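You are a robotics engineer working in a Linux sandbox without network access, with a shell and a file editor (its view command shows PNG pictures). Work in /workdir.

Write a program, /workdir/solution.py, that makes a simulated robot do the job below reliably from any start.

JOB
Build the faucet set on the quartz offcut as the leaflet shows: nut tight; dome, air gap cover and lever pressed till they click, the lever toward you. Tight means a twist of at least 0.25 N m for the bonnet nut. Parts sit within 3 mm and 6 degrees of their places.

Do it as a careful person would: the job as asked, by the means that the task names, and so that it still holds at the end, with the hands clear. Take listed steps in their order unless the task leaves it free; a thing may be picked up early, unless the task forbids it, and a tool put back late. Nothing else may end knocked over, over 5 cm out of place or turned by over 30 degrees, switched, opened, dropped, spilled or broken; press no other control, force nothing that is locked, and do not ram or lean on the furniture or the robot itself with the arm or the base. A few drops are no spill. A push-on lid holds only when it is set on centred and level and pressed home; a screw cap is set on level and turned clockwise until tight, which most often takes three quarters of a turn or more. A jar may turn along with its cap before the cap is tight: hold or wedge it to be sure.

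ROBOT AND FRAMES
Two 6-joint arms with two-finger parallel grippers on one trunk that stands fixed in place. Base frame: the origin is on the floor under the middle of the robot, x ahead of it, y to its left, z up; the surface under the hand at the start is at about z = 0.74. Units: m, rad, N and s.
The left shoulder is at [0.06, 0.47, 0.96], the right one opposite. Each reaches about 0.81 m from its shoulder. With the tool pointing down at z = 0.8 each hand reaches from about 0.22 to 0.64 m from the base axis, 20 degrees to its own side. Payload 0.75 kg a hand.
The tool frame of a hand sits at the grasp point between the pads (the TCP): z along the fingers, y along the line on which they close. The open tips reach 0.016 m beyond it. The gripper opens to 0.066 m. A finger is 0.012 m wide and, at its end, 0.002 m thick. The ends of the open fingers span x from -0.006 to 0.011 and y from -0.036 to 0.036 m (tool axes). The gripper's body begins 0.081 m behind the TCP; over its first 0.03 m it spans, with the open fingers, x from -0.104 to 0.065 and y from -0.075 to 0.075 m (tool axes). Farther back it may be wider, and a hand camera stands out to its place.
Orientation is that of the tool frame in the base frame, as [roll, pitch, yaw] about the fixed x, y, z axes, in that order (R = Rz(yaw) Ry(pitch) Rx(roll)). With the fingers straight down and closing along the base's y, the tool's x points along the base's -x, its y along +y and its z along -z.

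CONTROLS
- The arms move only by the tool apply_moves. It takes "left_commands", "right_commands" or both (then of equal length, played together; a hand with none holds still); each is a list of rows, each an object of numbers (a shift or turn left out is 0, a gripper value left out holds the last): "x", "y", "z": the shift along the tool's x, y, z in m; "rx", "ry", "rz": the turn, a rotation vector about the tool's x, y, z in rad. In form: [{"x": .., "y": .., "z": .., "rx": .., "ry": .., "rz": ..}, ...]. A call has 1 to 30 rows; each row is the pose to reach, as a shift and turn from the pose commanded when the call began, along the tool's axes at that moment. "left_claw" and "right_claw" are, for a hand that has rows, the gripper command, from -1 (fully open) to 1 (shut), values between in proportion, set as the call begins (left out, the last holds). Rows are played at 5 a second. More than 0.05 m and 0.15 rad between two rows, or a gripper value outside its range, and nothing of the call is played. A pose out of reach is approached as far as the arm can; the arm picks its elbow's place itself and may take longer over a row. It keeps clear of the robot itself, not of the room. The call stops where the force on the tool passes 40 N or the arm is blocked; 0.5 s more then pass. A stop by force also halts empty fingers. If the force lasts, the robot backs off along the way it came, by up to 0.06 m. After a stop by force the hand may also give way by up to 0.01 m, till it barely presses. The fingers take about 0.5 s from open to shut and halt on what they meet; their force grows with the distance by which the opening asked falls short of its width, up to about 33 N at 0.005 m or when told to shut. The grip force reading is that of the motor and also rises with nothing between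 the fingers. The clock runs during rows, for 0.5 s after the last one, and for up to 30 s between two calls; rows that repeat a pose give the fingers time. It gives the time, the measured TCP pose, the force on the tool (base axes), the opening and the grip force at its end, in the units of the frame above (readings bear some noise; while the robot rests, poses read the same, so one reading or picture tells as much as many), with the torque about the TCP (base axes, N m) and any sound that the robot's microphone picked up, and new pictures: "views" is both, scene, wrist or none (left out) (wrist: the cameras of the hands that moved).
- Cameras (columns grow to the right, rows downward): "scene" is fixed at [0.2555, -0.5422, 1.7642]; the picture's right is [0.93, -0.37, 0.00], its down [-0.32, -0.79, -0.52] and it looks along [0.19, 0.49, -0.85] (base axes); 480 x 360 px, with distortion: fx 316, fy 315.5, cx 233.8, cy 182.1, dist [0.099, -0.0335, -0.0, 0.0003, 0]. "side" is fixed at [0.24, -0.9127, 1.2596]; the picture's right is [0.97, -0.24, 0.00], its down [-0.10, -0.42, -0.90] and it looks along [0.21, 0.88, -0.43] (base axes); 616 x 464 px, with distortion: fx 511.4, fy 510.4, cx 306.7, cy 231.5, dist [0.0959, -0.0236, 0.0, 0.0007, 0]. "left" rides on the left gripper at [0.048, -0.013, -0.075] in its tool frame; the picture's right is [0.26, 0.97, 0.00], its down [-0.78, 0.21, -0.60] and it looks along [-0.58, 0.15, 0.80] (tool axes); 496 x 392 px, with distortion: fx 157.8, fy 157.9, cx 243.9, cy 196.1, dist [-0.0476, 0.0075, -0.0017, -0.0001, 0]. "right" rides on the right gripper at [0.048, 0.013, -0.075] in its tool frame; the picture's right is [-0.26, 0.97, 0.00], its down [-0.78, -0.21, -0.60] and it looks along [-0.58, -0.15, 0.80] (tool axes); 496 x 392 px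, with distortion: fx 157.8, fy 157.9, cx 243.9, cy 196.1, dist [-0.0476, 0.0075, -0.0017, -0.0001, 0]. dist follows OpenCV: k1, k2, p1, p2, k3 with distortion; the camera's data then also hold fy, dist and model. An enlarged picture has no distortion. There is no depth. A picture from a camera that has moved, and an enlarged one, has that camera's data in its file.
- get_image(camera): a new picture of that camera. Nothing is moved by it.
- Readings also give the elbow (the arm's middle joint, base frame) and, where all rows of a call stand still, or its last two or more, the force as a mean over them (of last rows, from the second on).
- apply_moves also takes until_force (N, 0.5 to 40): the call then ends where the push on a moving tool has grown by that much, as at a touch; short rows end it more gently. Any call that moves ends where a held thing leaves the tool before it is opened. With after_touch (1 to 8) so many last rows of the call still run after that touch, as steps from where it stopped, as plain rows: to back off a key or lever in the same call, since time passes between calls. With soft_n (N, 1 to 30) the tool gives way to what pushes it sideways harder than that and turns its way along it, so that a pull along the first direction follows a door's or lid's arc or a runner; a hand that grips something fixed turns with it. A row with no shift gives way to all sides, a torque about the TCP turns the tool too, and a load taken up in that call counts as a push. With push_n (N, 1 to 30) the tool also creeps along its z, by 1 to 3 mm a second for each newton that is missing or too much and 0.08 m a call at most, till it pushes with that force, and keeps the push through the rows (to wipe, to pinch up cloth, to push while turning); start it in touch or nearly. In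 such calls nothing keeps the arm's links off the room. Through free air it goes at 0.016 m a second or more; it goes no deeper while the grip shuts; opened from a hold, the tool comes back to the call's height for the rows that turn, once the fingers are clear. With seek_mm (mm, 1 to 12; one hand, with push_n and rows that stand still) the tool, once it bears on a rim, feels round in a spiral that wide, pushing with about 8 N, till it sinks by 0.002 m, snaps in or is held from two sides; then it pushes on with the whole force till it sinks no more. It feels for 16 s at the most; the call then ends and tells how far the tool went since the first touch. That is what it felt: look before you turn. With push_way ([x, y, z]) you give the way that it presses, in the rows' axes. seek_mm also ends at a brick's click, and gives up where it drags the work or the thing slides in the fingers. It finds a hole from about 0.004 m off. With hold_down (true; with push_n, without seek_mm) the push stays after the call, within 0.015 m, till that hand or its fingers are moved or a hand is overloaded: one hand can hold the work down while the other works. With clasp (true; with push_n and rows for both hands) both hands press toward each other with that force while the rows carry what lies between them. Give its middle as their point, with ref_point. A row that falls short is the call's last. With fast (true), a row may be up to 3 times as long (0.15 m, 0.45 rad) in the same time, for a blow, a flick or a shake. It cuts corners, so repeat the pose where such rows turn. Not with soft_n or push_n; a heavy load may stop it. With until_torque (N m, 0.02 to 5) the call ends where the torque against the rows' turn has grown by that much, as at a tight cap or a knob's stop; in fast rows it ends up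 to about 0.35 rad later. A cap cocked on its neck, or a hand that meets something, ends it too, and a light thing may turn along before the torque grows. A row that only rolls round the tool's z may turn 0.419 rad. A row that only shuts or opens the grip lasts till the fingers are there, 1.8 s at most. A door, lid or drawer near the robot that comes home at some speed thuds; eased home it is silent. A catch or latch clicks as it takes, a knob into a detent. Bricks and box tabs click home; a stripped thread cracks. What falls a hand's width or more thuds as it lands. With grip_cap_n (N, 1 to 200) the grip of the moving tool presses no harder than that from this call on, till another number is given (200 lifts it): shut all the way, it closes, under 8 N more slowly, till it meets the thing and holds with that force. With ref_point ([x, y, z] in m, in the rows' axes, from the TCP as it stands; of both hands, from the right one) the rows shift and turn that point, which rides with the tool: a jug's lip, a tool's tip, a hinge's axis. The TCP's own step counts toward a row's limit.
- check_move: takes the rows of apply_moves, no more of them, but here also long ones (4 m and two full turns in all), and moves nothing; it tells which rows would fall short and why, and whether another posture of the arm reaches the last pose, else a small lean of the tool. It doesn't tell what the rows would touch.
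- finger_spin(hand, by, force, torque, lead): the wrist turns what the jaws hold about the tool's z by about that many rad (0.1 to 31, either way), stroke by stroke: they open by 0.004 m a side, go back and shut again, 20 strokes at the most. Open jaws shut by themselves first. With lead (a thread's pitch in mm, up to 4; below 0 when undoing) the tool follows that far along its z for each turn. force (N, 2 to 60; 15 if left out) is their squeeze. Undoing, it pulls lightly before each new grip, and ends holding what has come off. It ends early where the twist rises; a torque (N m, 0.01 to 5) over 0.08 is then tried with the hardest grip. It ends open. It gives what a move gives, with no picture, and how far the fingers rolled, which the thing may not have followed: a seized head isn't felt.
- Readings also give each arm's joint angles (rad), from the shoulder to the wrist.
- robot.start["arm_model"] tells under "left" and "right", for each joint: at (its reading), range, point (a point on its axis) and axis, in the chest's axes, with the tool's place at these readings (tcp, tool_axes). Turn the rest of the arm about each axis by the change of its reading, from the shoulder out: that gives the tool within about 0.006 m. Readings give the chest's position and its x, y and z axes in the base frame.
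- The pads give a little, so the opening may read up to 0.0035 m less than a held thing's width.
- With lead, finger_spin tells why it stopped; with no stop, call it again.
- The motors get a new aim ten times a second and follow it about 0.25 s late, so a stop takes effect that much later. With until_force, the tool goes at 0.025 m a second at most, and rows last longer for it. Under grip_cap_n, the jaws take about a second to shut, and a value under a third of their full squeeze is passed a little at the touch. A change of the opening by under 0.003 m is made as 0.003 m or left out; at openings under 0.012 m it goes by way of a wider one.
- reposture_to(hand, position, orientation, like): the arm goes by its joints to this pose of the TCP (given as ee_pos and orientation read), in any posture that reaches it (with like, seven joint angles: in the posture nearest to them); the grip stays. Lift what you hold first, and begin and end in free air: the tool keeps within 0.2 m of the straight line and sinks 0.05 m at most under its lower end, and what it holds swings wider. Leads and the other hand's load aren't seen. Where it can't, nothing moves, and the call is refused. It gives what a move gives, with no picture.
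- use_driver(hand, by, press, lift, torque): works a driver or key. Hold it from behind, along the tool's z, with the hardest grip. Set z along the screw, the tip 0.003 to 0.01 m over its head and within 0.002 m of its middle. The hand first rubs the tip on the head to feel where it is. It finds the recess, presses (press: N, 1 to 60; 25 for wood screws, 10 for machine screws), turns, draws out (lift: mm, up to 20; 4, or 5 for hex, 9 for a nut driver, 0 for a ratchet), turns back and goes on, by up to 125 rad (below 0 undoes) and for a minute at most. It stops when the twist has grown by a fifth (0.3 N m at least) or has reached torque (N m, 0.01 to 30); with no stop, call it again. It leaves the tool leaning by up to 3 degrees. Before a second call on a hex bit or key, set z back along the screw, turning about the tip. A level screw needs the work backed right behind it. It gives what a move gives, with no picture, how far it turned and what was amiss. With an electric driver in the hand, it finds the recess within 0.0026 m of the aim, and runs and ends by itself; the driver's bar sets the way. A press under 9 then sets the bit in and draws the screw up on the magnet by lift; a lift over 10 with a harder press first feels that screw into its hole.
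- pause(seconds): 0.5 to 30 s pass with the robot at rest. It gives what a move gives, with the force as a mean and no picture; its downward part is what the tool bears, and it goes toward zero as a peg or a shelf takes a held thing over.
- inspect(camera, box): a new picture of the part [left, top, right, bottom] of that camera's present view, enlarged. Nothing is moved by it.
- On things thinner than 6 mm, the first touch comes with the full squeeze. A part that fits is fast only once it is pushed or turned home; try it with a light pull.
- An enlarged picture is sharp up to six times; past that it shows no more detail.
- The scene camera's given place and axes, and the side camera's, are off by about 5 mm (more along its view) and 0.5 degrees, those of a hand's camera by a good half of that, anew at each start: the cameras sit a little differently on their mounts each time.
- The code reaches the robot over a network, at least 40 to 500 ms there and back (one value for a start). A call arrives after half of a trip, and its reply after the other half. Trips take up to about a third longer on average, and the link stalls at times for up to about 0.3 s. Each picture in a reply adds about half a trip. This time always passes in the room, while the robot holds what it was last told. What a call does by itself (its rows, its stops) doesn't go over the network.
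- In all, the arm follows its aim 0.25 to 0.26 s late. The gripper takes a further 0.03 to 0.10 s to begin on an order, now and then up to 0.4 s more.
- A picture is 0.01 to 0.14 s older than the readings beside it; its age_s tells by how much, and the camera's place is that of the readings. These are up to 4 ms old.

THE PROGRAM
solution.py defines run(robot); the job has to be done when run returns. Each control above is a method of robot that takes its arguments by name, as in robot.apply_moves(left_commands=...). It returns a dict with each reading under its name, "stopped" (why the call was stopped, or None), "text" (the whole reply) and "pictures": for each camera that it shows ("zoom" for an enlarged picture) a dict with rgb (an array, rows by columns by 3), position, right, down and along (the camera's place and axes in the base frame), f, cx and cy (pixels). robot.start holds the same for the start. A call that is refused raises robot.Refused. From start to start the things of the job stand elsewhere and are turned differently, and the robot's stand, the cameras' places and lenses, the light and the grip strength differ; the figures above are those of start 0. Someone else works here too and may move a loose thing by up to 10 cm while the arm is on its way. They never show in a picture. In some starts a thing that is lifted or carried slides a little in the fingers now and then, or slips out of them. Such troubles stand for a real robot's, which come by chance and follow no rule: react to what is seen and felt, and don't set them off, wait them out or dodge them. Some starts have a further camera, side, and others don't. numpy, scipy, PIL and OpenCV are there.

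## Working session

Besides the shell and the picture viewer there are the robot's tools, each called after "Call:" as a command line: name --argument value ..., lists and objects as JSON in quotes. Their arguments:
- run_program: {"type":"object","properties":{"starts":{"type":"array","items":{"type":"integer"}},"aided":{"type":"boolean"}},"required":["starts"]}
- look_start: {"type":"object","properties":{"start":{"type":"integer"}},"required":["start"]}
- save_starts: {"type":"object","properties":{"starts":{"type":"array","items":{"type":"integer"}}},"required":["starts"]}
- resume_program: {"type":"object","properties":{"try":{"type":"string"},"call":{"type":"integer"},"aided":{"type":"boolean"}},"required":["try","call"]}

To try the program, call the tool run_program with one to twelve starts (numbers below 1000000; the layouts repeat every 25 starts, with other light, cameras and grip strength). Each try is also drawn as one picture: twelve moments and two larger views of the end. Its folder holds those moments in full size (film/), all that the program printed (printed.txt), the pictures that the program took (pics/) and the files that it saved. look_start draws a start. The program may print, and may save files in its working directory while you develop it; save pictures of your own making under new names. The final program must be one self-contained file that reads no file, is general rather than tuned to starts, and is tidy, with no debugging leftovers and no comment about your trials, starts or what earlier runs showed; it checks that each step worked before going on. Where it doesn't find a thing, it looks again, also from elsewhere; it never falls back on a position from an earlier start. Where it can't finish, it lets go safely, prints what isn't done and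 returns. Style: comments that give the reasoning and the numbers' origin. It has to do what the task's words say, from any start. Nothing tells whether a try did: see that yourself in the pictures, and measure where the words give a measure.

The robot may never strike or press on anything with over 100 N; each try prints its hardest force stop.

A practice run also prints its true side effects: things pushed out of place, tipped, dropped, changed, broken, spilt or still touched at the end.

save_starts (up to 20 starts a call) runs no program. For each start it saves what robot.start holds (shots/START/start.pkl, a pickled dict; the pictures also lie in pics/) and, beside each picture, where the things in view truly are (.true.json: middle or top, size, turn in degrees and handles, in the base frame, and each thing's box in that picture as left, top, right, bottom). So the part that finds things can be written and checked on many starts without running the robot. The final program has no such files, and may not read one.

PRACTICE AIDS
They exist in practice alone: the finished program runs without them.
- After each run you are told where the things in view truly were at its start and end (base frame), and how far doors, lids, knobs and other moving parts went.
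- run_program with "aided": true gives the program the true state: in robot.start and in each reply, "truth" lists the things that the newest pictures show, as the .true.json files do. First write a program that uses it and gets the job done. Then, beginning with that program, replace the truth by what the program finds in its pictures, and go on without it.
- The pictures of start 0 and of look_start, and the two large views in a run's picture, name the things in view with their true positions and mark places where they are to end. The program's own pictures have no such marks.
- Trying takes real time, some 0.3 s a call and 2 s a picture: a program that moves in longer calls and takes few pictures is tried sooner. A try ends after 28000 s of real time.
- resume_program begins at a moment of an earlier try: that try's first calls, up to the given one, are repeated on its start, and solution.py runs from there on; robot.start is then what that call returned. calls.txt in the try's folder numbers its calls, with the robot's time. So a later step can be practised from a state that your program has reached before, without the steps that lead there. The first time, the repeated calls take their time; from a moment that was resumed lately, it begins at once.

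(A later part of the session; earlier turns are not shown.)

View /workdir/v/a.png

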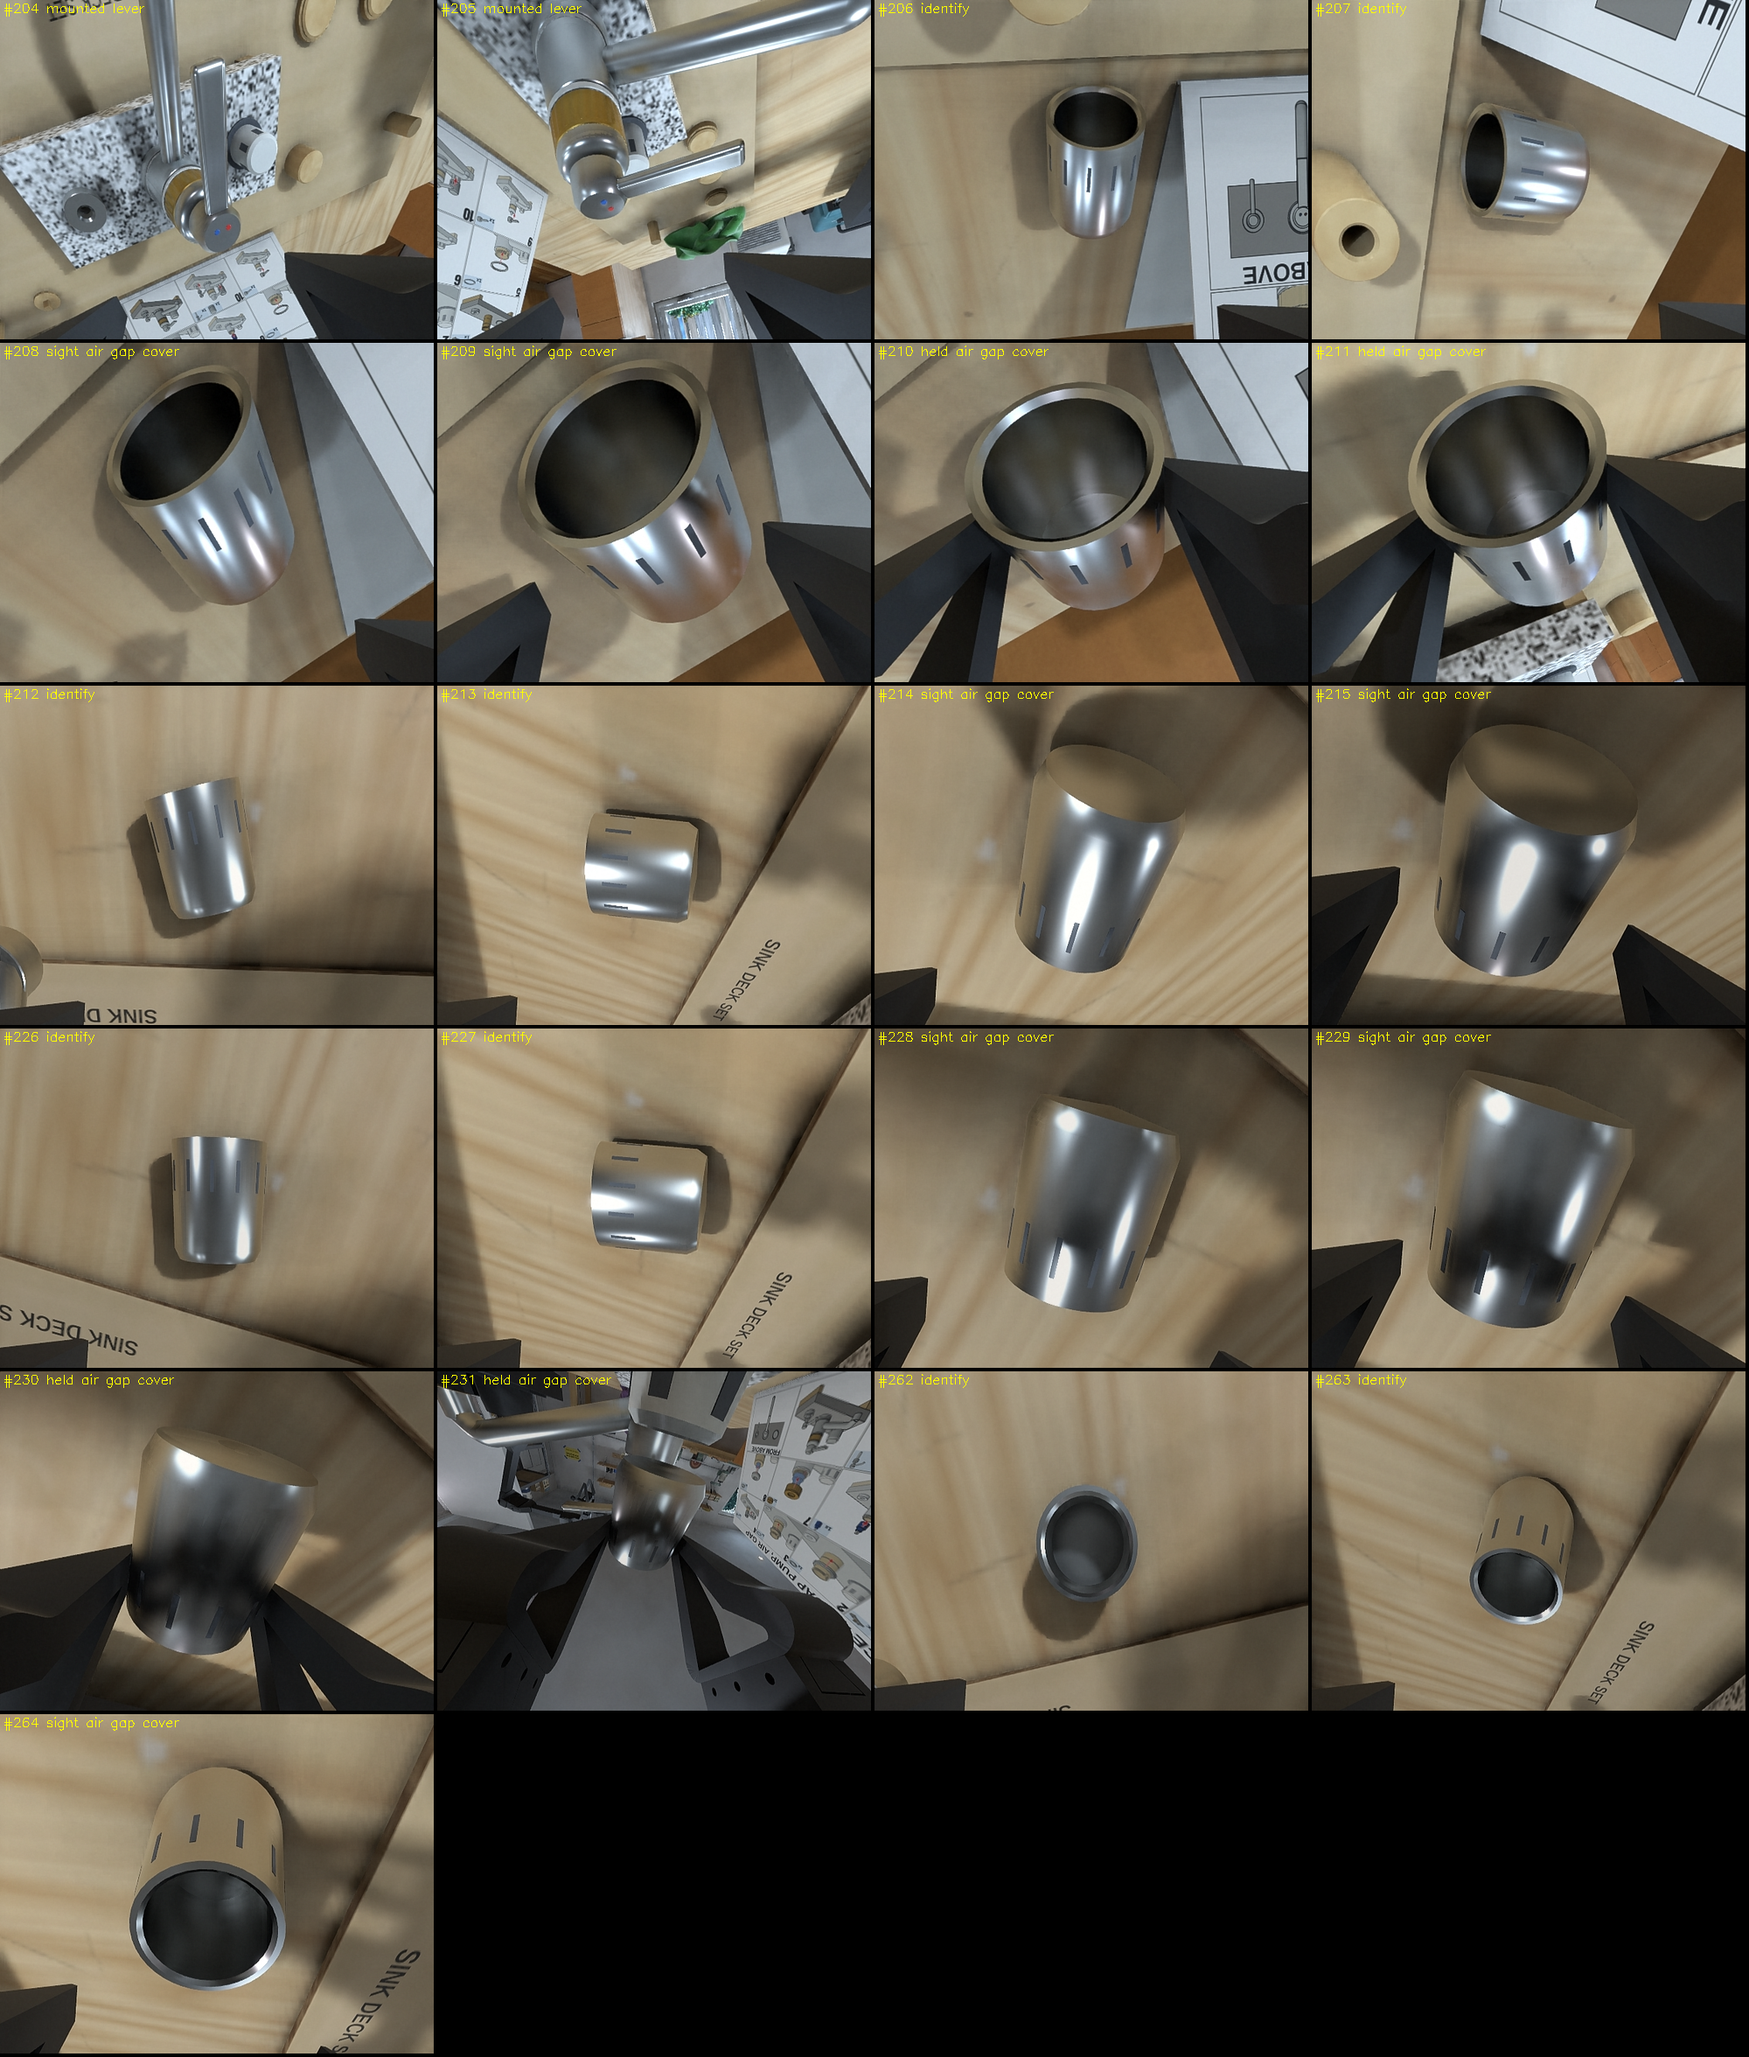

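```bash
cd /workdir; cat src/f_search.py; cat dev.py
```

```text
# ----------------------------------------------------------------------------
# Finding parts: every way a part can rest is tried at every pixel of its
# colour, and the best tries are fitted and weighed against each other
# ----------------------------------------------------------------------------

Find = namedtuple("Find", "shape T views like evidence")
SAMPLES = 40
# Directions spread evenly over the sphere, some 16 degrees apart.
HEIGHTS = np.linspace(-1, 1, 162)
DIRECTIONS = spin(Z, 2.39996 * np.arange(162))[..., 0] * np.sqrt(1 - HEIGHTS ** 2)[:, None] + HEIGHTS[:, None] * Z


@lru_cache(maxsize=None)
def template(shape, direction):
    """Even samples of what shows from one of DIRECTIONS: of the edges (place,
    direction) and of the skin (place, normal, colour, whether it is chrome)."""
    def drawn(weights):
        return np.searchsorted(np.cumsum(weights), (np.arange(SAMPLES) + 0.5) / SAMPLES * weights.sum())

    way = DIRECTIONS[direction]
    camera = Camera(pose(shape.middle + 0.35 * way, rot(swing(Z, -way))), 1, (10, 10), (20, 20))
    *_, weights, edges = camera.contour(shape, IDENTITY, 150)
    skin, _, facing = camera.surface(shape, IDENTITY)
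    skin = skin[drawn(facing)]
    return np.column_stack([shape.edges[edges[drawn(weights)], :6], shape.skin[skin, :6], shape.colours[skin],
                            shape.chrome[skin]]).astype(np.float32)


@lru_cache(maxsize=None)
def stances(shape):
    """The turns in which a shape may rest, a few mm apart at its ends."""
    leaning = [rot(t * DEG * unit([-66, 0, 74])) for t in range(-60, 61, 30)]
    turns, step = {
        # On its stands or on the socket and the nozzle, either of which may be off the board; or on its side.
        SPOUT: ([rot(-t * DEG * Y) for t in (0, 14, 20)] + [rot(t * DEG * X) for t in (90, -90)], 3),
        LEVER: ([rot(t * DEG * X) for t in (0, 90, -90, 180)], 5),
        # Upright in its holder, on either side, or propped on the ends of its tube and nozzle.
        PUMP: ([np.eye(3)] + [rot(t * DEG * X) for t in (95, -95, 116, -116)] + [rot(-45 * DEG * Y) @ R for R in leaning], 7.5),
        CARTRIDGE: ([np.eye(3), rot(90 * DEG * Y)], 10),
        COVER: ([np.eye(3), rot(90 * DEG * Y)], 10),
    }.get(shape, ([np.eye(3), rot(21 * DEG * Y)], 30))      # flat, or across the board's edge
    R = np.concatenate([spin(Z, np.arange(0, 360, step) * DEG) @ turn for turn in turns])
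    if shape not in (SPOUT, LEVER, PUMP):
        R = R[np.unique(R[..., 2].round(3) + 0.0, axis=0, return_index=True)[1]]
    return R, (R[:, 2] @ shape.hull.T).min(1)


def dropped(shape, T):
    """T raised or lowered till the shape just touches the top under it."""
    points = apply(T, shape.hull)
    return raised(T, (floor(points) - points[:, 2]).max())


def scan(picture, shapes, on_slab, tile=40, margin=280):
    """Likely poses of the shapes in one picture: (score, shape, pose, picture, pixel)."""
    # Layers for the templates to be laid on: edges in 8 directions, the colours, and an empty one.
    layers = np.pad(np.vstack([picture.layers * picture.free, picture.colours]), ((0, 1), (margin, margin), (margin, margin)))
    strides = np.array([1, layers.shape[2], layers[0].size])
    stride = int(np.clip(2.6 * MM * picture.f / (picture.eye[2] - BOARD_TOP * MM), 2, 6))
    level, found = 0.005 if on_slab else -0.04, []
    for shape in shapes:
        R, lowest = stances(shape)
        colour, each = np.bincount(shape.colours).argmax(), np.arange(len(R))
        spots = np.argwhere(picture.colours[colour, ::stride, ::stride].T > 0.6) * stride
        places = picture.at_height(spots, level)
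        spots = spots[floor(places) == 0 if on_slab else np.all(np.abs(places[:, :2] - [0.02, 0]) < [0.36, 0.62], 1)]
        for corner in np.unique(spots // tile, axis=0):
            # Within a tile the view changes too little to matter.
            pixels = spots[np.all(spots // tile == corner, 1)]
            if len(pixels) < 4:
                continue
            middle = pixels.mean(0)
            ray = unit(picture.rays(middle))
            table = np.array([template(shape, k) for k in (-ray @ R @ DIRECTIONS.T).argmax(1)])
            edges, along, skin, normals = (table[..., k:k + 3] @ R.swapaxes(1, 2) for k in (0, 3, 6, 9))
            shown = ~((table[..., 13] > 0) & mirrors_wood(normals, ray))
            # The sample that is laid on the pixel: one of the right colour that faces the camera.
            anchors = skin[each, (shown * (table[..., 12] == colour) * (1 - normals @ ray + normals[..., 2])).argmax(1)]
            heights = anchors[:, 2] - lowest + floor(picture.at_height(middle, level))
            origins = (picture.at_height(middle, heights) - anchors)[:, None]
            at = picture.project(origins + edges)
            turn = bearing(picture.project(origins + edges + 1e-3 * along) - at) / np.pi * 8 + 4
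            layer = np.hstack([turn.round() % 8, np.where(shown, 8 + table[..., 12], len(layers) - 1)])
            at = np.clip(np.hstack([at, picture.project(origins + skin)]) - middle, -margin, margin - 1)
            index = (np.dstack([at.round(), layer]) @ strides).astype(int)
            weights = np.repeat(np.column_stack([np.full(len(R), 2.5 / SAMPLES), 1 / (shown.sum(1) + 3)]), SAMPLES, 1)
            scores = np.array([(layers.take(index + k) * weights).sum(1) for k in (pixels + margin) @ strides[:2]]).T
            for k in np.argsort(-scores.max(1))[:4]:
                pixel = pixels[scores[k].argmax()]
                T = dropped(shape, pose(picture.at_height(pixel, heights[k]) - anchors[k], R[k]))
                T = pose(picture.at_height(pixel, T[2, 3] + anchors[k, 2]) - anchors[k], R[k])
                found.append((scores[k].max(), shape, T, picture, pixel))
    return found


def likeness(pictures, shape, T):
    """How well pictures bear out a pose, edges and colours counting for 1 each.
    A mere corner of a part in view isn't believed."""
    support, count = np.array([picture.support(shape, T) for picture in pictures]).T
    area, agreed = sum(picture.colouring(shape, T).sum(1) for picture in pictures)
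    return support @ count / (count.sum() + 20) + agreed / (area + 30 * MM * MM)


def alike(shape, A, B):
    """Whether two poses are about the same."""
    axes = [0, 2] if shape in (SPOUT, LEVER, PUMP) else [2]
    return norm(apply(A, shape.middle) - apply(B, shape.middle)) < 12 * MM and norm((A - B)[:3, axes].T).max() < 0.3


def rested(shape, T):
    """T set exactly upright or level where a flat top leaves it no other way
    to be, and how far the pose may then be doubted."""
    points = apply(T, shape.hull)
    levels = floor(points[points[:, 2] < points[:, 2].min() + 6 * MM])
    tilt = np.arccos(np.clip(T[2, 2], -1, 1))
    exact = np.round(tilt / (np.pi / 2)) * np.pi / 2
    middle = apply(T, shape.middle)
    for place in RING_PEGS * MM:
        if shape in RINGS and tilt < 25 * DEG and norm((middle - place)[:2]) < 8 * MM:
            return pose(np.r_[middle[:2], place[2]]), doubt([0.003, 0.003, 0.0007], 0.015)
    if shape in (SPOUT, PUMP) or np.ptp(levels) > 0 or abs(tilt - exact) > 14 * DEG or (shape is LEVER and exact):
        return T, doubt_about(pose(middle), T, [0.005, 0.005, 0.003], [0.06, 0.06, 0.1])
    T = orbit(T, middle, (exact - tilt) * unit(np.cross(Z, T[:3, 2])))
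    bare = levels[0] - 12 * MM < points[:, 2].min() < levels[0] + 12 * MM and norm((STANDS.cloud - middle)[:, :2]).min() > 0.015
    T = dropped(shape, T) if bare else T
    turns = [0.015, 0.015, 0.1] if exact != np.pi / 2 else [0.015, 0.1, 0.1]
    frame = pose(middle, spin(Z, bearing(T[:3, 2]) + np.pi / 2))
    return T, doubt_about(frame, T, [0.005, 0.005, 0.001 if bare else 0.003], turns)


def key_shown(pictures, T):
    """How much of the cartridge's red key is in sight at the pose T, and how much of that is red (mm^2)."""
    return sum(picture.colouring(CARTRIDGE, T)[:, RED] for picture in pictures) / MM ** 2


def keyed(pictures, T):
    """The cartridge's pose T, turned about its axis to match the red key and the square stem."""
    def merit(turn):
        U = T @ pose(R=spin(Z, turn))
        support = sum(picture.support(CARTRIDGE, U)[0] for picture in pictures)
        return key_shown(pictures, U) @ [-1, 2.5] + 100 * support - 0.1 * abs(turn)

    return T @ pose(R=spin(Z, max(np.arange(-180, 180, 10) * DEG, key=merit)))


def nozzle_turned(pictures, T):
    """The upright pump's pose T, turned to where its nozzle shows.

    The thin chrome tube has hardly any outline, but its reflections run along
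    it as stripes. So each way is scored by the share of the pictures' slopes
    that stay the same along it: 1 or more for the nozzle, under 0.7 elsewhere.
    """
    turns = np.arange(-180, 180, 0.5) * DEG
    lines = apply(T, np.linspace((-16, 0, 83.8), (-57, 0, 82.1), 30) * MM @ spin(Z, turns).swapaxes(1, 2))
    score = np.zeros(len(turns))
    for picture in pictures:
        aside = unit(np.cross(lines[:, -1:] - lines[:, :1], lines - picture.eye))
        pixels = picture.project(lines[:, :, None] + np.linspace(-3, 3, 9)[:, None] * MM * aside[:, :, None])
        seen = unhidden(picture.eye, lines.reshape(-1, 3), picture.scene).reshape(len(turns), -1, 1) & picture.inside(pixels)
        dx, dy = (sample(slope[..., 0], pixels) * SLOPE_UNIT * seen for slope in picture.slopes)
        along = unit(pixels[:, -1:] - pixels[:, :1])
        across = dx * along[..., 1] - dy * along[..., 0]
        score += (across.mean(1) ** 2).mean(1) / ((dx ** 2 + dy ** 2).mean((1, 2)) + 0.01 ** 2)
    return T @ pose(R=spin(Z, turns[score.argmax()])) if score.max() > 0.7 else T


def recognise(pictures, shapes, guesses=(), on_slab=False):
    """Yields (shape, pose) for those of the shapes that are found. The surest
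    goes first, and claims its pixels from the rest."""
    def judged(shape, T, views):
        return Find(shape, T, views, likeness(views, shape, T), sum(p.evidence(shape, T, np.zeros((1, 3)))[0] for p in views))

    def outdone(f):
        # A bit of a part, or of a larger one, may well look very much like the part.
        return any(g.shape is f.shape or norm(apply(f.T, f.shape.middle) - apply(g.T, g.shape.middle)) < g.shape.radius
                   for g in fitted if g.evidence > 1.8 * abs(f.evidence))

    shapes, tried, fitted = list(shapes), [], []
    guesses = list(guesses) + [(ring, pose(place * MM)) for ring in RINGS for place in RING_PEGS] + [(LEVER, pose(LEVER_PEG * MM))]
    tries = sorted((t for picture in pictures for t in scan(picture, set(shapes), on_slab)), key=lambda t: -t[0])
    tries = [(9, shape, T, None, (0, 0)) for shape, T in guesses] + tries
    while shapes:
        for score, shape, T, picture, (u, v) in tries:
            middle = pose(apply(T, shape.middle))
            views = [p for p in pictures if p.inside(p.project(middle[:3, 3]), -2 * p.f * shape.radius)]
            if (score > 0.6 and shape in shapes and views and (picture is None or picture.free[v, u])
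                    and sum(f.shape is shape for f in fitted) < 6 + 2 * (shape in RINGS)
                    and not any(other is shape and alike(shape, T, U) for other, U in tried)):
                prior = doubt_about(middle, T, [0.01, 0.01, 0.005], [0.15, 0.15, 0.2])
                U = fit([picture], shape, T, prior, (4, 2.5, 1.5))[0] if picture else T
                U = fit(views, shape, U, prior, (6, 4, 2), T)[0]
                U = fit(views, shape, *rested(shape, U), (3, 2, 1.2))[0]
                tried += [(shape, T), (shape, U)]
                fitted.append(judged(shape, U, views))
        # Right fits have a likeness of 0.85 to 1.6, and nearly all wrong ones less than 0.8.
        # The quartz is grey and full of edges, though: on it, only a plain outline tells.
        fitted = [f for f in fitted if f.like > 0.8 and f.evidence > (3.5 * len(f.views) if on_slab else 1)]
        if not fitted:
            return
        shape, T, views, like, evidence = max((f for f in fitted if not outdone(f)), key=lambda f: f.like + 0.15 * np.log(max(f.evidence, 1)))
        if shape is CARTRIDGE:
            T = fit(views, shape, *rested(shape, keyed(views, T)), (3, 2, 1.2))[0]
        note("   found", shape=SHAPES[id(shape)], like=like, ev=evidence, next=[round(f.like, 2) for f in fitted if f.shape is shape and not alike(shape, T, f.T)], T=np.r_[apply(T, shape.middle) * 1000, np.arccos(T[2, 2]) / DEG, bearing(T[:3, 0]) / DEG])
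        yield shape, T
        shapes.remove(shape)
        for picture in views:
            picture.claim([(shape, T)])
            picture.scene.append((shape, T))
        fitted = [judged(*f[:3]) if norm((f.T - T)[:3, 3]) < 0.25 else f for f in fitted
                  if f.shape in shapes and not alike(shape, T, f.T)]


def leaflet_place(pictures):
    """The leaflet's pose: where along the board its lower part shows no wood."""
    sheet = np.array([(190 + 0.56 * h, y, h - 67) for h in (10, 30, 50, 70) for y in range(-208, 209, 4)]) * MM
    shifts = np.arange(-300, 301, 2)[:, None] * MM * Y
    score = -norm(shifts)
    for picture in pictures:
        pixels = picture.project(sheet + shifts[:, None])
        u, v = np.moveaxis(np.clip(pixels, 0, picture.size - 1).astype(int), -1, 0)
        score = score + ((picture.colours[GREY, v, u] - 0.4) * (picture.free[v, u] & picture.inside(pixels))).sum(1)
    return pose(shifts[score.argmax()])
import glob,pickle,sys,time,json
for _f in sorted(glob.glob('/workdir/src/*.py')):
    exec(compile(open(_f).read(),_f,'exec'))
from mont import mont
SHAPES = {id(v): k for k, v in list(globals().items()) if isinstance(v, Shape)}
VERB=[0]
def note(tag,picture=None,items=(),**v):
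    if VERB[0]: print(tag,v)
np.set_printoptions(precision=3,suppress=True,linewidth=200)
def draw(pic,items,scale=2,text='',im=None,crop=None):
    im=cv2.resize(cv2.cvtColor(pic.rgb,cv2.COLOR_RGB2BGR),None,fx=scale,fy=scale,interpolation=cv2.INTER_CUBIC)
    cols=[(0,0,255),(0,255,0),(255,0,255),(255,255,0),(0,160,255),(255,0,0)]
    for k,(sh,T) in enumerate(items):
        _,px,nr,w,_=pic.contour(sh,T,limit=3000)
        for u in (px+0.5)*scale-0.5: cv2.circle(im,(int(u[0]*8),int(u[1]*8)),6,cols[k%6],-1,cv2.LINE_AA,3)
    if text: cv2.putText(im,text,(3,14),0,0.5,(0,255,255),1)
    return im
def load(run):
    L=pickle.load(open(f'/workdir/runs/{run}/log.pkl','rb')); out=[]
    for d in L:
        p=Picture(d); p.d=d; out.append(p)
    return out
def grid(pic,O,U,V,ur,vr,ppm=8,text=''):
    """picture resampled on the plane O+uU+vV (mm), with a grid"""
    u=np.arange(ur[0],ur[1],1/ppm); v=np.arange(vr[1],vr[0],-1/ppm)
    P=O+MM*(u[None,:,None]*U+v[:,None,None]*V)
    im=cv2.remap(cv2.cvtColor(pic.rgb,cv2.COLOR_RGB2BGR),pic.project(P).astype(np.float32),None,cv2.INTER_CUBIC); o=im.copy()
    for a in range(int(np.ceil(ur[0]/5))*5,int(ur[1]),5):
        x=int(round((a-ur[0])*ppm)); cv2.line(o,(x,0),(x,im.shape[0]),(0,0,255) if a%10==0 else (255,128,0),1)
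    for a in range(int(np.ceil(vr[0]/5))*5,int(vr[1]),5):
        y=int(round((vr[1]-a)*ppm)); cv2.line(o,(0,y),(im.shape[1],y),(0,0,255) if a%10==0 else (255,128,0),1)
    im=cv2.addWeighted(im,0.7,o,0.3,0)
    for a in range(int(np.ceil(ur[0]/10))*10,int(ur[1]),10): cv2.putText(im,str(a),(int((a-ur[0])*ppm)+1,im.shape[0]-3),0,0.35,(0,255,255),1)
    for a in range(int(np.ceil(vr[0]/10))*10,int(vr[1]),10): cv2.putText(im,str(a),(1,int((vr[1]-a)*ppm)-1),0,0.35,(0,255,255),1)
    cv2.putText(im,text,(30,12),0,0.45,(0,255,255),1)
    return im
from scipy.spatial import cKDTree
def coarse(pic,sh,T,reach=30,step=2):
    """shift across the view that puts the contour on edges"""
    _,px,nr,w,_=pic.contour(sh,T,limit=150)
    g=np.mgrid[-reach:reach+1:step,-reach:reach+1:step].reshape(2,-1).T
    dx=cv2.GaussianBlur(pic.dx,(0,0),1.5); dy=cv2.GaussianBlur(pic.dy,(0,0),1.5)
    at=px[None]+g[:,None]; a=sample(dx,at); b=sample(dy,at)
    nx,ny=nr[None,:,0,None],nr[None,:,1,None]
    ac=norm(a*nx+b*ny); al=norm(b*nx-a*ny)
    s=((ac-al)/(ac+al+0.015)*pic.inside(at))@w
    d=g[s.argmax()]; c=apply(T,sh.middle); z=(c-pic.eye)@pic.T[:3,2]
    return moved(T,pic.T[:3,:2]@d*z/pic.f)
def shapefit(build,P,free,obs,widths=(4,3,2,1.5,1.2),sig=1.0):
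    """obs: list of [pic,T,prior,T0]"""
    P=dict(P)
    for width in widths:
        sh=build(P); pert=[]
        for k in free:
            Q=dict(P); Q[k]+=0.002; s2=build(Q)
            i=cKDTree(np.c_[s2.edges[:,:3],1e-3*(s2.edges[:,6:9]+s2.edges[:,9:12])]).query(np.c_[sh.edges[:,:3],1e-3*(sh.edges[:,6:9]+sh.edges[:,9:12])])[1]
            d=(s2.edges[i,:3]-sh.edges[:,:3])/0.002; d[norm(d)>0.01]=0; pert.append(d)
        n=len(obs); m=len(free); rowsJ=[];W=[];O=[];S=[]
        H0=np.zeros((6*n+m,)*2); g0=np.zeros(6*n+m)
        for a,(pic,T,prior,T0) in enumerate(obs):
            pts,px,nr,w,rows=pic.contour(sh,T,limit=1000)
            J=np.zeros((len(pts),6*n+m)); Jp=pic.motion(pts,nr,T[:3,3]); J[:,6*a:6*a+6]=Jp
            for b,d in enumerate(pert): J[:,6*n+b]=np.sum(Jp[:,:3]*(d[rows]@T[:3,:3].T),1)
            o,s=pic.edges_across(px,nr,int(2.5*width)+2); rowsJ.append(J);W.append(w*min(1,150/w.sum()));O.append(o);S.append(s)
            H0[6*a:6*a+6,6*a:6*a+6]=prior; g0[6*a:6*a+6]=prior@difference(T,T0)
        H0[6*n:,6*n:]=np.eye(m)/sig**2
        J,W,O,S=map(np.concatenate,(rowsJ,W,O,S)); st=np.zeros(6*n+m)
        for w in np.linspace(width,max(1,0.6*width),6):
            pull=S**2*np.exp(-0.5*((O-(J@st)[:,None])/w)**2); tot=pull.sum(1); tr=W*tot/(tot+0.12)/(0.5*w)**2
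            H=H0+J.T@(tr[:,None]*J); st=np.linalg.solve(H,J.T@(tr*(pull*O).sum(1)/(tot+1e-9))-g0)
        for a,o in enumerate(obs): o[1]=moved(o[1],st[6*a:6*a+3],st[6*a+3:6*a+6])
        for b,k in enumerate(free): P[k]+=st[6*n+b]
    sd=np.sqrt(np.diag(np.linalg.inv(H))[6*n:])
    print(' '.join(f'{k}={P[k]:.2f}({s:.2f})' for k,s in zip(free,sd)))
    return P
def hough(obs,at,rr,zr,ppm=8,text='',occl=None):
    r=np.arange(rr[0],rr[1],1/ppm*2)+1e-3; z=np.arange(zr[1],zr[0],-1/ppm*2); acc=np.zeros((len(z),len(r)))
    t=np.arange(48)*2*np.pi/48; c=np.c_[np.cos(t),np.sin(t),0*t]; tg=np.c_[-np.sin(t),np.cos(t),0*t]
    for o in obs:
        pic,T=o[:2]
        P=(np.array(at)+r[None,:,None,None]*c+z[:,None,None,None]*Z)*MM
        u=pic.project(apply(T,P)); d=unit(pic.project(apply(T,P+1e-4*tg))-u)
        a=sample(pic.dx,u); b=sample(pic.dy,u); nx,ny=d[...,1,None],-d[...,0,None]
        ac=norm(a*nx+b*ny); al=norm(b*nx-a*ny); s=np.maximum(ac-2*al,0)/(ac+0.04)*pic.inside(u)
        acc+=s.mean(-1)*min(1,pic.f/norm(apply(T,np.array(at)*MM)-pic.eye)/3000)
    from scipy.ndimage import maximum_filter
    pk=np.argwhere((acc==maximum_filter(acc,5))&(acc>0.45*acc.max())); pk=sorted(pk,key=lambda i:-acc[tuple(i)])[:14]
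    print(text,' '.join(f'({r[j]:.1f},{z[i]:.1f}:{acc[i,j]/acc.max():.2f})' for i,j in pk))
    im=cv2.resize((acc/acc.max()*255).astype(np.uint8),None,fx=2,fy=2); im=cv2.applyColorMap(im,cv2.COLORMAP_INFERNO)
    for a in range(int(np.ceil(rr[0]/5))*5,int(rr[1]),5): cv2.putText(im,'|'+str(a),(int((a-rr[0])*ppm)-1,im.shape[0]-3),0,0.35,(0,255,0),1)
    for a in range(int(np.ceil(zr[0]/5))*5,int(zr[1]),5): cv2.putText(im,'_'+str(a),(1,int((zr[1]-a)*ppm)-1),0,0.35,(0,255,0),1)
    return im
def side_grid(pic,T,at,ur,vr,ppm=8,text='',axis=Z):
    """plane through the axis, facing the camera; v is true height for points in that plane"""
    O=apply(T,np.array(at)*MM); V=T[:3,:3]@axis; U=unit(np.cross(V,pic.eye-O))
    return grid(pic,O,U,V,ur,vr,ppm,text+f' el={90-angle_between(V,pic.eye-O)/DEG:.0f}')
def readT(p):
    r=p.d['read']; cam=p.d['cam']; return pose(r[cam+'_ee_pos'],Rotation.from_euler('xyz',r[cam+'_orientation']).as_matrix())
def pack(ims,out,W=1900):
    rows=[[]]
    for i in ims:
        if sum(j.shape[1]+4 for j in rows[-1])+i.shape[1]>W: rows.append([])
        rows[-1].append(i)
    H=sum(max(i.shape[0] for i in r)+4 for r in rows); o=np.zeros((H,max(sum(j.shape[1]+4 for j in r) for r in rows),3),np.uint8); y=0
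    for r in rows:
        x=0
        for i in r: o[y:y+i.shape[0],x:x+i.shape[1]]=i; x+=i.shape[1]+4
        y+=max(i.shape[0] for i in r)+4
    cv2.imwrite(out,o)
class FakeRobot:
    def __init__(s,n): s.start=pickle.load(open(f'/workdir/shots/{n}/start.pkl','rb'))
def things(n):
    T={}
    for f in glob.glob(f'/workdir/shots/{n}/pics/*.true.json'):
        for t in json.load(open(f))['things']: T[(t['name'],tuple(t['centre']))]=t
    return list(T.values())
def truthpose(part,t,S):
    """pose in the slab frame of an upright part from a truth entry"""
    R=spin(Z,(t['yaw']+90)*DEG); c=np.array(t['centre'])-S
    return pose(c-R@part.shape.middle,R)
NAMES={'base ring':'base ring','lower bearing ring':'bearing ring','upper bearing ring':'bearing ring','spout':'swivel spout','cartridge':'faucet cartridge','nut':'bonnet nut','dome':'dome cover','lever':'faucet lever','air gap cover':'air gap cover','soap pump':'soap pump'}
def unpickle(path):
    out=[]
    with open(path,'rb') as f:
        while True:
            try: out.append(pickle.load(f))
            except EOFError: return out
def shp(n): return globals()[n] if isinstance(n,str) else fingers(n[1])
def rdir(run): return sorted(glob.glob(f'/workdir/runs/{run}*'))[0]
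def logs(run,idx=None):
    L=unpickle(rdir(run)+'/log.pkl'); out={}
    for k in (range(len(L)) if idx is None else idx):
        d=L[k]; d['rgb']=cv2.imdecode(d['jpg'],1); p=Picture(d); p.q=d['q']; p.tag=d['tag']; p.scene=[(shp(n),T) for n,T in d['scene']]; p.items=[(shp(n),T) for n,T in d['items']]; out[k]=p
    return out
def slab_of(n):
    th=things(n%25); return np.array([t for t in th if t['name']=='quartz offcut'][0]['centre'])-[0,0,.0095]
RUNS=sorted(r.split('/')[-1] for r in glob.glob('/workdir/runs/014_*'))
def runstart(run): return int(run.split('start')[-1])
def truths(run):
    st=pickle.load(open(rdir(run)+'/cp_survey.pkl','rb'))['start']; th=st['truth']; S=slab_of(runstart(run)); out={}
    for name,tn in NAMES.items():
        c=sorted([t for t in th if t['name']==tn],key=lambda t:t['centre'][1]); t=dict(c[-1 if name.startswith('upper') else 0]); t['c']=np.array(t['centre'])-S; out[name]=t
    return out
```

```bash
cd /workdir; cat src/d_vision.py; sed -n 1,30p src/c_models.py
```

```text
# ----------------------------------------------------------------------------
# Pictures, and fitting a solid's edges to them
# ----------------------------------------------------------------------------

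SLOPE_UNIT = np.float32(1e-4)      # slopes of brightness are kept as 16-bit multiples of this


def sample(image, pixels):
    """The image's values at pixels (..., 2), interpolated."""
    flat = pixels.reshape(-1, 2).astype(np.float32)
    padded = np.vstack([flat, np.zeros((-len(flat) % 512 or 512, 2), np.float32)]).reshape(-1, 512, 2)
    values = cv2.remap(image, padded, None, cv2.INTER_LINEAR, borderMode=cv2.BORDER_REPLICATE)
    return values.reshape(-1, *image.shape[2:])[:len(flat)].reshape(pixels.shape[:-1] + image.shape[2:])


def ramp(x, low, high):
    return np.clip((x - low) / (high - low), 0, 1)


def mirrors_wood(normals, rays):
    """Where chrome shows the table or the furniture; elsewhere it shows the grey room."""
    return rays[..., 2] - 2 * np.sum(rays * normals, -1) * normals[..., 2] < 0.35


class Camera:
    """An undistorted camera. Its pose has x to the right, y down and z along
    the view; `scene` lists what may hide other things."""

    def __init__(self, T, f, centre, size):
        self.T, self.f, self.centre, self.size, self.scene = T, f, np.array(centre), np.array(size), []

    @property
    def eye(self):
        return self.T[:3, 3]

    def project(self, points):
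        local = (points - self.eye) @ self.T[:3, :3]
        return self.centre + self.f * local[..., :2] / np.maximum(local[..., 2:], 1e-4)

    def rays(self, pixels):
        flat = (pixels - self.centre) / self.f
        return np.concatenate([flat, np.ones_like(flat[..., :1])], -1) @ self.T[:3, :3].T

    def at_height(self, pixels, z):
        """The points at the height z that show at these pixels."""
        rays = self.rays(pixels)
        return self.eye + rays * ((z - self.eye[2]) / np.minimum(rays[..., 2], -0.05))[..., None]

    def inside(self, pixels, border=2):
        return np.all((pixels > border) & (pixels < self.size - 1 - border), -1)

    def seen(self, shape, T, points, outward):
        # Lifted off their own surface, so that this can't hide them.
        lifted = points + 0.2 * MM * outward + 0.5 * MM * unit(self.eye - points)
        return unhidden(self.eye, lifted, [(shape, T)] + self.scene)

    def contour(self, shape, T, limit=500):
        """The shape's visible edges: points, pixels, unit normals in the
        picture (outward on the outline), weights and rows in shape.edges."""
        E = shape.edges
        to_eye = (self.eye - T[:3, 3]) @ T[:3, :3] - E[:, :3]
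        front_a, front_b = (np.einsum("ij,ij->i", to_eye, E[:, k:k + 3]) > 0 for k in (6, 9))
        weight = np.where(front_a != front_b, np.maximum(E[:, 12], 0.7), E[:, 12] * front_a)
        rows = np.flatnonzero(weight > 0)
        rows = rows[self.inside(self.project(apply(T, E[rows, :3])))]
        rows = rows[::1 + len(rows) // (2 * limit)]
        outward = unit(E[rows, 6:9] + E[rows, 9:12]) @ T[:3, :3].T
        points = apply(T, E[rows, :3])
        clear = self.seen(shape, T, points, outward)
        rows, points, outward = rows[clear], points[clear], outward[clear]
        pixels = self.project(points)
        along = unit(self.project(points + 1e-4 * E[rows, 3:6] @ T[:3, :3].T) - pixels)
        normals = along[:, ::-1] * [1, -1]
        flipped = np.einsum("ij,ij->i", normals, self.project(points + 1e-4 * outward) - pixels) < 0
        return points, pixels, np.where(flipped[:, None], -normals, normals), weight[rows], rows

    def surface(self, shape, T):
        """The visible rows of shape.skin, placed at T, and the area that each shows the camera."""
        skin = transformed(shape.skin, T)
        facing = np.einsum("ij,ij->i", unit(self.eye - skin[:, :3]), skin[:, 3:6])
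        rows = np.flatnonzero((facing > 0.15) & self.inside(self.project(skin[:, :3])))
        rows = rows[self.seen(shape, T, skin[rows, :3], skin[rows, 3:6])]
        return rows, skin[rows], facing[rows] * skin[rows, 6]


class Picture(Camera):
    """An enlarged (hence undistorted) picture."""

    def __init__(self, data):
        axes = Rotation.from_matrix(np.column_stack([data["right"], data["down"], data["along"]])).as_matrix()
        super().__init__(pose(data["position"], axes), data["f"], (data["cx"], data["cy"]), data["rgb"].shape[1::-1])
        self.rgb = data["rgb"]
        # Ratios make contrast independent of the exposure. Shadows change only
        # the first of the three tones, so the two colour tones count for more.
        smooth = cv2.GaussianBlur(data["rgb"].astype(np.float32), (0, 0), 1.1) + 12
        mix = np.float32([[1 / 3, 1 / 3, 1 / 3], [1, 0, -1], [-0.5, 1, -0.5]])
        level = cv2.GaussianBlur(smooth, (0, 0), 5)
        self.slopes = [np.int16(cv2.Sobel(smooth, cv2.CV_32F, i, 1 - i, scale=1 / 8) / level @ mix.T * [1, 1.5, 1.5] / SLOPE_UNIT)
                       for i in (1, 0)]
        # Colours are taken relative to the wood, which cancels the camera's cast.
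        # From there grey lies at -0.28 in warmth, brass at 0.55 and blue at -1.1.
        tones = np.log(smooth) @ mix.T
        wood = tones[(tones[..., 0] > 4) & (tones[..., 1] > 0.14) & (tones[..., 1] < 0.6)]
        light, warm, green = np.moveaxis(tones - np.float32(np.median(wood, 0) if len(wood) > 2000 else [0, 0.3, 0.06]), -1, 0)
        grey = ramp(-warm, 0.08, 0.2) * ramp(warm, -0.7, -0.5) * ramp(np.abs(green + 0.04), 0.14, 0.08)
        # White plastic is brighter than the wood beside it, in the same shade; chrome only where it glints.
        wooden = ramp(np.abs(warm), 0.15, 0.08) + 1e-3
        white = grey * ramp(light - cv2.blur(light * wooden, (31, 31)) / cv2.blur(wooden, (31, 31)), 0, 0.15)
        self.colours = np.array([grey - 0.3 * white, 0.4 * grey + 0.6 * white,
                                 ramp(warm, 0.22, 0.36) * ramp(green, 0.05, 0.1),
                                 ramp(-warm, 0.5, 0.7) * ramp(green, -0.26, -0.18),
                                 ramp(-green, 0.15, 0.3) * ramp(warm, -0.35, -0.1), ramp(-light, 0.6, 1)], np.float16)
        self.free = np.ones(light.shape, bool)

    @cached_property
    def layers(self):
        """For edges square to each of 8 directions, how much more of one each pixel shows than those round it."""
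        dx, dy = (slope * SLOPE_UNIT for slope in self.slopes)
        slopes = [norm(dx * np.cos(a) + dy * np.sin(a)) for a in np.arange(8, dtype=np.float32) * np.pi / 8]
        strengths = [np.maximum(across - slopes[k - 4], 0) / (across + 0.02) for k, across in enumerate(slopes)]
        layers = np.array([cv2.GaussianBlur(s, (0, 0), 1.3) - cv2.blur(s, (25, 25)) for s in strengths], np.float16)
        return np.pad(layers[:, 1:-1, 1:-1], ((0, 0), (1, 1), (1, 1)))

    def claim(self, scene):
        """Sets aside the pixels that known things cover, so that nothing else is seen in them."""
        coarse = np.stack(np.meshgrid(*(np.arange(0.5, n, 2) for n in self.size)), -1)
        free = unhidden(self.eye, self.eye + 2 * self.rays(coarse.reshape(-1, 2)), scene).reshape(coarse.shape[:2])
        self.free &= cv2.resize(cv2.erode(free.astype(np.uint8), None), tuple(self.size.tolist())) > 0
        self.colours *= self.free

    def colouring(self, shape, T):
        """The visible area of each colour, and how much of it shows that colour."""
        rows, skin, facing = self.surface(shape, T)
        facing[shape.chrome[rows] & mirrors_wood(skin[:, 3:6], unit(skin[:, :3] - self.eye))] = 0
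        u, v = self.project(skin[:, :3]).round().astype(int).T
        found = self.colours[shape.colours[rows], v, u]
        return np.array([np.bincount(shape.colours[rows], weights, DARK + 1) for weights in (facing, facing * found)], float)

    def edges_across(self, pixels, normals, reach):
        """Along each normal, the offsets of the edges that run square to it,
        and their strengths from 0 to 1."""
        offsets = np.arange(-reach - 1, reach + 2)
        at = pixels[:, None] + offsets[:, None] * normals[:, None]
        dx, dy = (sample(slope, at) * SLOPE_UNIT for slope in self.slopes)
        nx, ny = normals[:, 0, None, None], normals[:, 1, None, None]
        across, along = norm(dx * nx + dy * ny), norm(dy * nx - dx * ny)
        before, here, after = across[:, :-2], across[:, 1:-1], across[:, 2:]
        peak = (here >= before) & (here > after) & self.inside(at[:, 1:-1], 1)
        # Grain gives about 0.005 a pixel, chrome's side against the board 0.02.
        square = np.maximum(here - 2 * along[:, 1:-1], 0)
        strength = peak * square / (here + 0.02)
        fraction = 0.5 * (before - after) / np.minimum(before - 2 * here + after, -1e-9)
        keep = np.argsort(-strength, 1)[:, :6]
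        return (np.take_along_axis(offsets[1:-1] + np.clip(fraction, -0.5, 0.5), keep, 1),
                np.take_along_axis(strength, keep, 1))

    def motion(self, points, normals, pivot):
        """Pixels along the normals for a small shift and turn about the pivot."""
        local = (points - self.eye) @ self.T[:3, :3]
        g = np.column_stack([normals, -np.einsum("ij,ij->i", normals, local[:, :2]) / local[:, 2]])
        g = (g * self.f / local[:, 2:]) @ self.T[:3, :3].T
        return np.hstack([g, np.cross(points - pivot, g)])

    def support(self, shape, T, width=1.5):
        """How much of the shape's contour lies on edges (0 to 1), and how many
        samples of it are in sight."""
        _, pixels, normals, weight, _ = self.contour(shape, T)
        if len(pixels) < 8:
            return 0.0, len(pixels)
        offsets, strength = self.edges_across(pixels, normals, int(3 * width))
        found = (strength * np.exp(-0.5 * (offsets / width) ** 2)).max(1)
        return float(found @ weight / weight.sum()), len(pixels)

    def evidence(self, shape, T, shifts):
        """How much speaks for the shape being at T, moved by each of the shifts:
        about 1 for every 80 pixels of contour that lie on a plain edge."""
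        points, pixels, normals, weight, _ = self.contour(shape, T, 120)
        # An edge counts once, however many rims of a part seen edge-on crowd onto it.
        apart = pixels[:, None] - pixels
        nearness = (apart ** 2).sum(-1) / 8 ** 2 + (apart * normals).sum(-1) ** 2 / 2 ** 2
        weight = weight / (np.exp(-0.5 * nearness) * (normals @ normals.T) ** 2).sum(1)
        local, shifts = (np.float32(x @ self.T[:3, :3]).T for x in (points - self.eye, shifts))
        x, y, z = local[:, None] + shifts[..., None]
        # What leaves the picture meets its rim, where the layers are empty.
        u, v = (np.clip(w / z * np.float32(self.f) + np.float32(middle + 0.5), 0, size - 1).astype(np.int32)
                for w, middle, size in zip((x, y), self.centre, self.size))
        return self.layers[np.round(bearing(normals) / np.pi * 8).astype(int) % 8, v, u] @ weight

    def align(self, shape, T, reach):
        """T, shifted across the view by up to so many pixels to put its contour on edges."""
        _, pixels, normals, weight, _ = self.contour(shape, T, 150)
        if not len(pixels):
            return T
        shifts = np.mgrid[-reach:reach + 1:2, -reach:reach + 1:2].reshape(2, -1).T
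        at = pixels + shifts[:, None]
        dx, dy = (sample(cv2.GaussianBlur(slope, (0, 0), 1.5), at) * SLOPE_UNIT for slope in self.slopes)
        nx, ny = normals[:, :1], normals[:, 1:]
        across, along = norm(dx * nx + dy * ny), norm(dy * nx - dx * ny)
        best = shifts[np.argmax(((across - along) / (across + along + 0.015) * self.inside(at)) @ weight)]
        return moved(T, self.T[:3, :2] @ best * ((apply(T, shape.middle) - self.eye) @ self.T[:3, 2]) / self.f)


def doubt(shift, turn):
    """Information matrix for standard deviations (a number or one an axis)."""
    return np.diag(1 / np.r_[np.broadcast_to(shift, 3), np.broadcast_to(turn, 3)] ** 2)


def doubt_about(frame, T, shift, turn):
    """Like doubt, for the pose T, but with shifts and turns taken in another frame."""
    lever = np.eye(6)
    lever[:3, 3:] = np.cross(np.eye(3), frame[:3, 3] - T[:3, 3]).T
    lever = np.kron(np.eye(2), frame[:3, :3].T) @ lever
    return lever.T @ doubt(shift, turn) @ lever


def fit(pictures, shape, T, prior, widths=(8, 4, 2, 1.2), expected=None):
    """Moves the pose T till the shape's contours lie on the pictures' edges.

    Each contour point is drawn to the edges near it, within a width (pixels)
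    that shrinks round by round; the prior ties the pose to the expected one.
    Returns the pose and its information matrix.
    """
    expected = T if expected is None else expected
    information = prior
    for width in widths:
        parts = []
        for picture in pictures:
            points, pixels, normals, weight, _ = picture.contour(shape, T)
            if len(points):
                # Neighbouring samples share their errors: a picture counts as 60 of them.
                parts.append((picture.motion(points, normals, T[:3, 3]), weight * min(1, 60 / weight.sum()),
                              *picture.edges_across(pixels, normals, int(2.5 * width) + 2)))
        if not parts:
            break
        J, weight, offsets, strength = (np.concatenate(column) for column in zip(*parts))
        away, step = difference(T, expected), np.zeros(6)
        for w in np.linspace(width, max(0.55 * width, 1.0), 6):
            pull = strength ** 2 * np.exp(-0.5 * ((offsets - (J @ step)[:, None]) / w) ** 2)
            total = pull.sum(1)
            trust = weight * total / (total + 0.12) / (0.5 * w) ** 2
            information = prior + J.T @ (trust[:, None] * J)
            step = np.linalg.solve(information, J.T @ (trust * (pull * offsets).sum(1) / (total + 1e-9)) - prior @ away)
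        T = moved(T, step[:3], step[3:])
    return T, information


def fanned(unit_turn, reach, count):
    """Turns either way as far as the reach: fine below the unit, ever coarser beyond."""
    return unit_turn * np.sinh(np.linspace(-1, 1, count) * np.arcsinh(reach / unit_turn))


def hunt(pictures, shape, expected, prior, poses, reaches, axes=np.eye(3), loyalty=0.5):
    """The pose that pictures bear out best, and the evidence for it.

    Each of the poses is tried with all shifts up to the reaches along the
    axes, and the best few tries are fitted. Straying from the expected pose
    costs only a logarithm, times the loyalty: things are mostly where they
    were, but what has slipped may have gone far.
    """
    def square(deviations):
        return np.sum(deviations @ prior * deviations, -1)

    def evidence(poses, shifts):
        return np.array([sum(picture.evidence(shape, T, shifts) for picture in pictures) for T in poses])

    rates = np.vstack([picture.motion(*picture.contour(shape, expected)[:3:2], 0)[:, :3] @ axes for picture in pictures])
    if not len(rates):
        return expected, 0.0
    # From one shift to the next the contour moves by 2 pixels.
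    counts = 1 + 2 * np.ceil(np.sqrt((rates ** 2).mean(0)) * reaches / 2).astype(int)
    shifts = np.stack(np.meshgrid(*map(np.linspace, -np.array(reaches), reaches, counts)), -1).reshape(-1, 3) @ axes.T
    deviations = np.array([difference(T, expected) for T in poses])[:, None] + np.pad(shifts, ((0, 0), (0, 3)))
    scores = evidence(poses, shifts) - loyalty * np.log1p(square(deviations))
    fits = [fit(pictures, shape, expected, prior, (10, 6, 4, 2, 1.2))[0]]
    for _ in range(4):
        i, j = np.unravel_index(scores.argmax(), scores.shape)
        scores[square(deviations - deviations[i, j]) < 3 ** 2] = -np.inf
        fits.append(fit(pictures, shape, moved(poses[i], shifts[j]), prior, (3, 2, 1.2))[0])
    found = evidence(fits, np.zeros((1, 3)))[:, 0]
    best = np.argmax(found - loyalty * np.log1p(square(np.array([difference(T, expected) for T in fits]))))
    return fits[best], found[best]


# ----------------------------------------------------------------------------
# The kit, in mm, as measured in enlarged pictures. A part's frame has its
# origin on the axis at the bottom, z up, and its front (tube, key, handle,
# nozzle) toward -x: the way it stands in the finished set.
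# ----------------------------------------------------------------------------

FINE = 1.5 * MM

BASE_RING = Shape(Turned("chrome", [(21.9, 0, 0.7), (29, 0, 0.7), (29, 5), (26.8, 9.8, 1), (21.9, 9.8, 1)], step=FINE))
BEARING_RING = Shape(Turned("white", [(21.9, 0, 1), (27, 0, 1), (27, 3.2, 0.3), (26.2, 4), (22.9, 4, 0.3),
                                      (21.9, 3, 1)], step=FINE))
RINGS = BASE_RING, BEARING_RING
SPOUT = Shape(Turned("chrome", [(22, 0, 0.5), (27, 0, 1), (27, 48, 1), (22, 48, 1)]),
              rod("chrome", 10, (-25, 0, 20.4), (-167, 0, 73)), rod("chrome", 10, (-164, 0, 75), (-180, 0, 64)),
              Turned("chrome", [(0, 44.7), (11, 44.7, 1), (11, 64, 0.5), (0, 64)], at=(-180, 0, 0)))
CARTRIDGE = Shape(Turned("blue", [(0, 0), (15.9, 0, 0.5), (17.35, 1.5), (17.35, 35.3, 0.7), (15.4, 36.6, 0.3),
                                  (12.45, 36.6, 0.7), (12.45, 53.7, 0.7), (10.5, 55.2, 0.3), (0, 55.2)], step=FINE),
                  block("white", (-4.4, 4.4), (-4.4, 4.4), (55.2, 73), step=FINE),
                  Hull("red", [(x, side * y, z) for x in (-20.5, -17) for side in (1, -1)
                               for y, z in ((0.8, 12), (2.6, 16), (2.6, 24.5))], step=FINE))
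NUT = Shape(Turned("brass", [(22, 0, 1), (26.35, 0, 1), (26.35, 24, 1), (13, 24, 1), (13, 20, 0.5), (22, 20)],
                   step=FINE))
DOME = Shape(Turned("chrome", [(22, 0, 1), (26.2, 0, 1), (26.2, 8), (24.1, 11.5), (21, 13.2), (13.2, 14.2, 1),
                               (13.2, 0, 0.3)], step=FINE))
LEVER = Shape(Turned("chrome", [(0, 0), (19.5, 0, 1), (19.5, 19), (16, 24.6, 1), (0, 24.6)]),
              Hull("chrome", [(x, y, z - d) for x, z in ((-17, 21.2), (-97, 34)) for y in (-8.1, 8.1) for d in (0, 6)]))
COVER = Shape(Turned("chrome", [(0, 44), (20.1, 44), (20.1, 0), (22.5, 0, 1), (22.5, 46), (20.1, 52, 1), (0, 52)]),
              Turned("dark", [(0, 43), (19.5, 43), (19.5, 0, 1), (20, 0), (20, 44), (0, 44)]))
```

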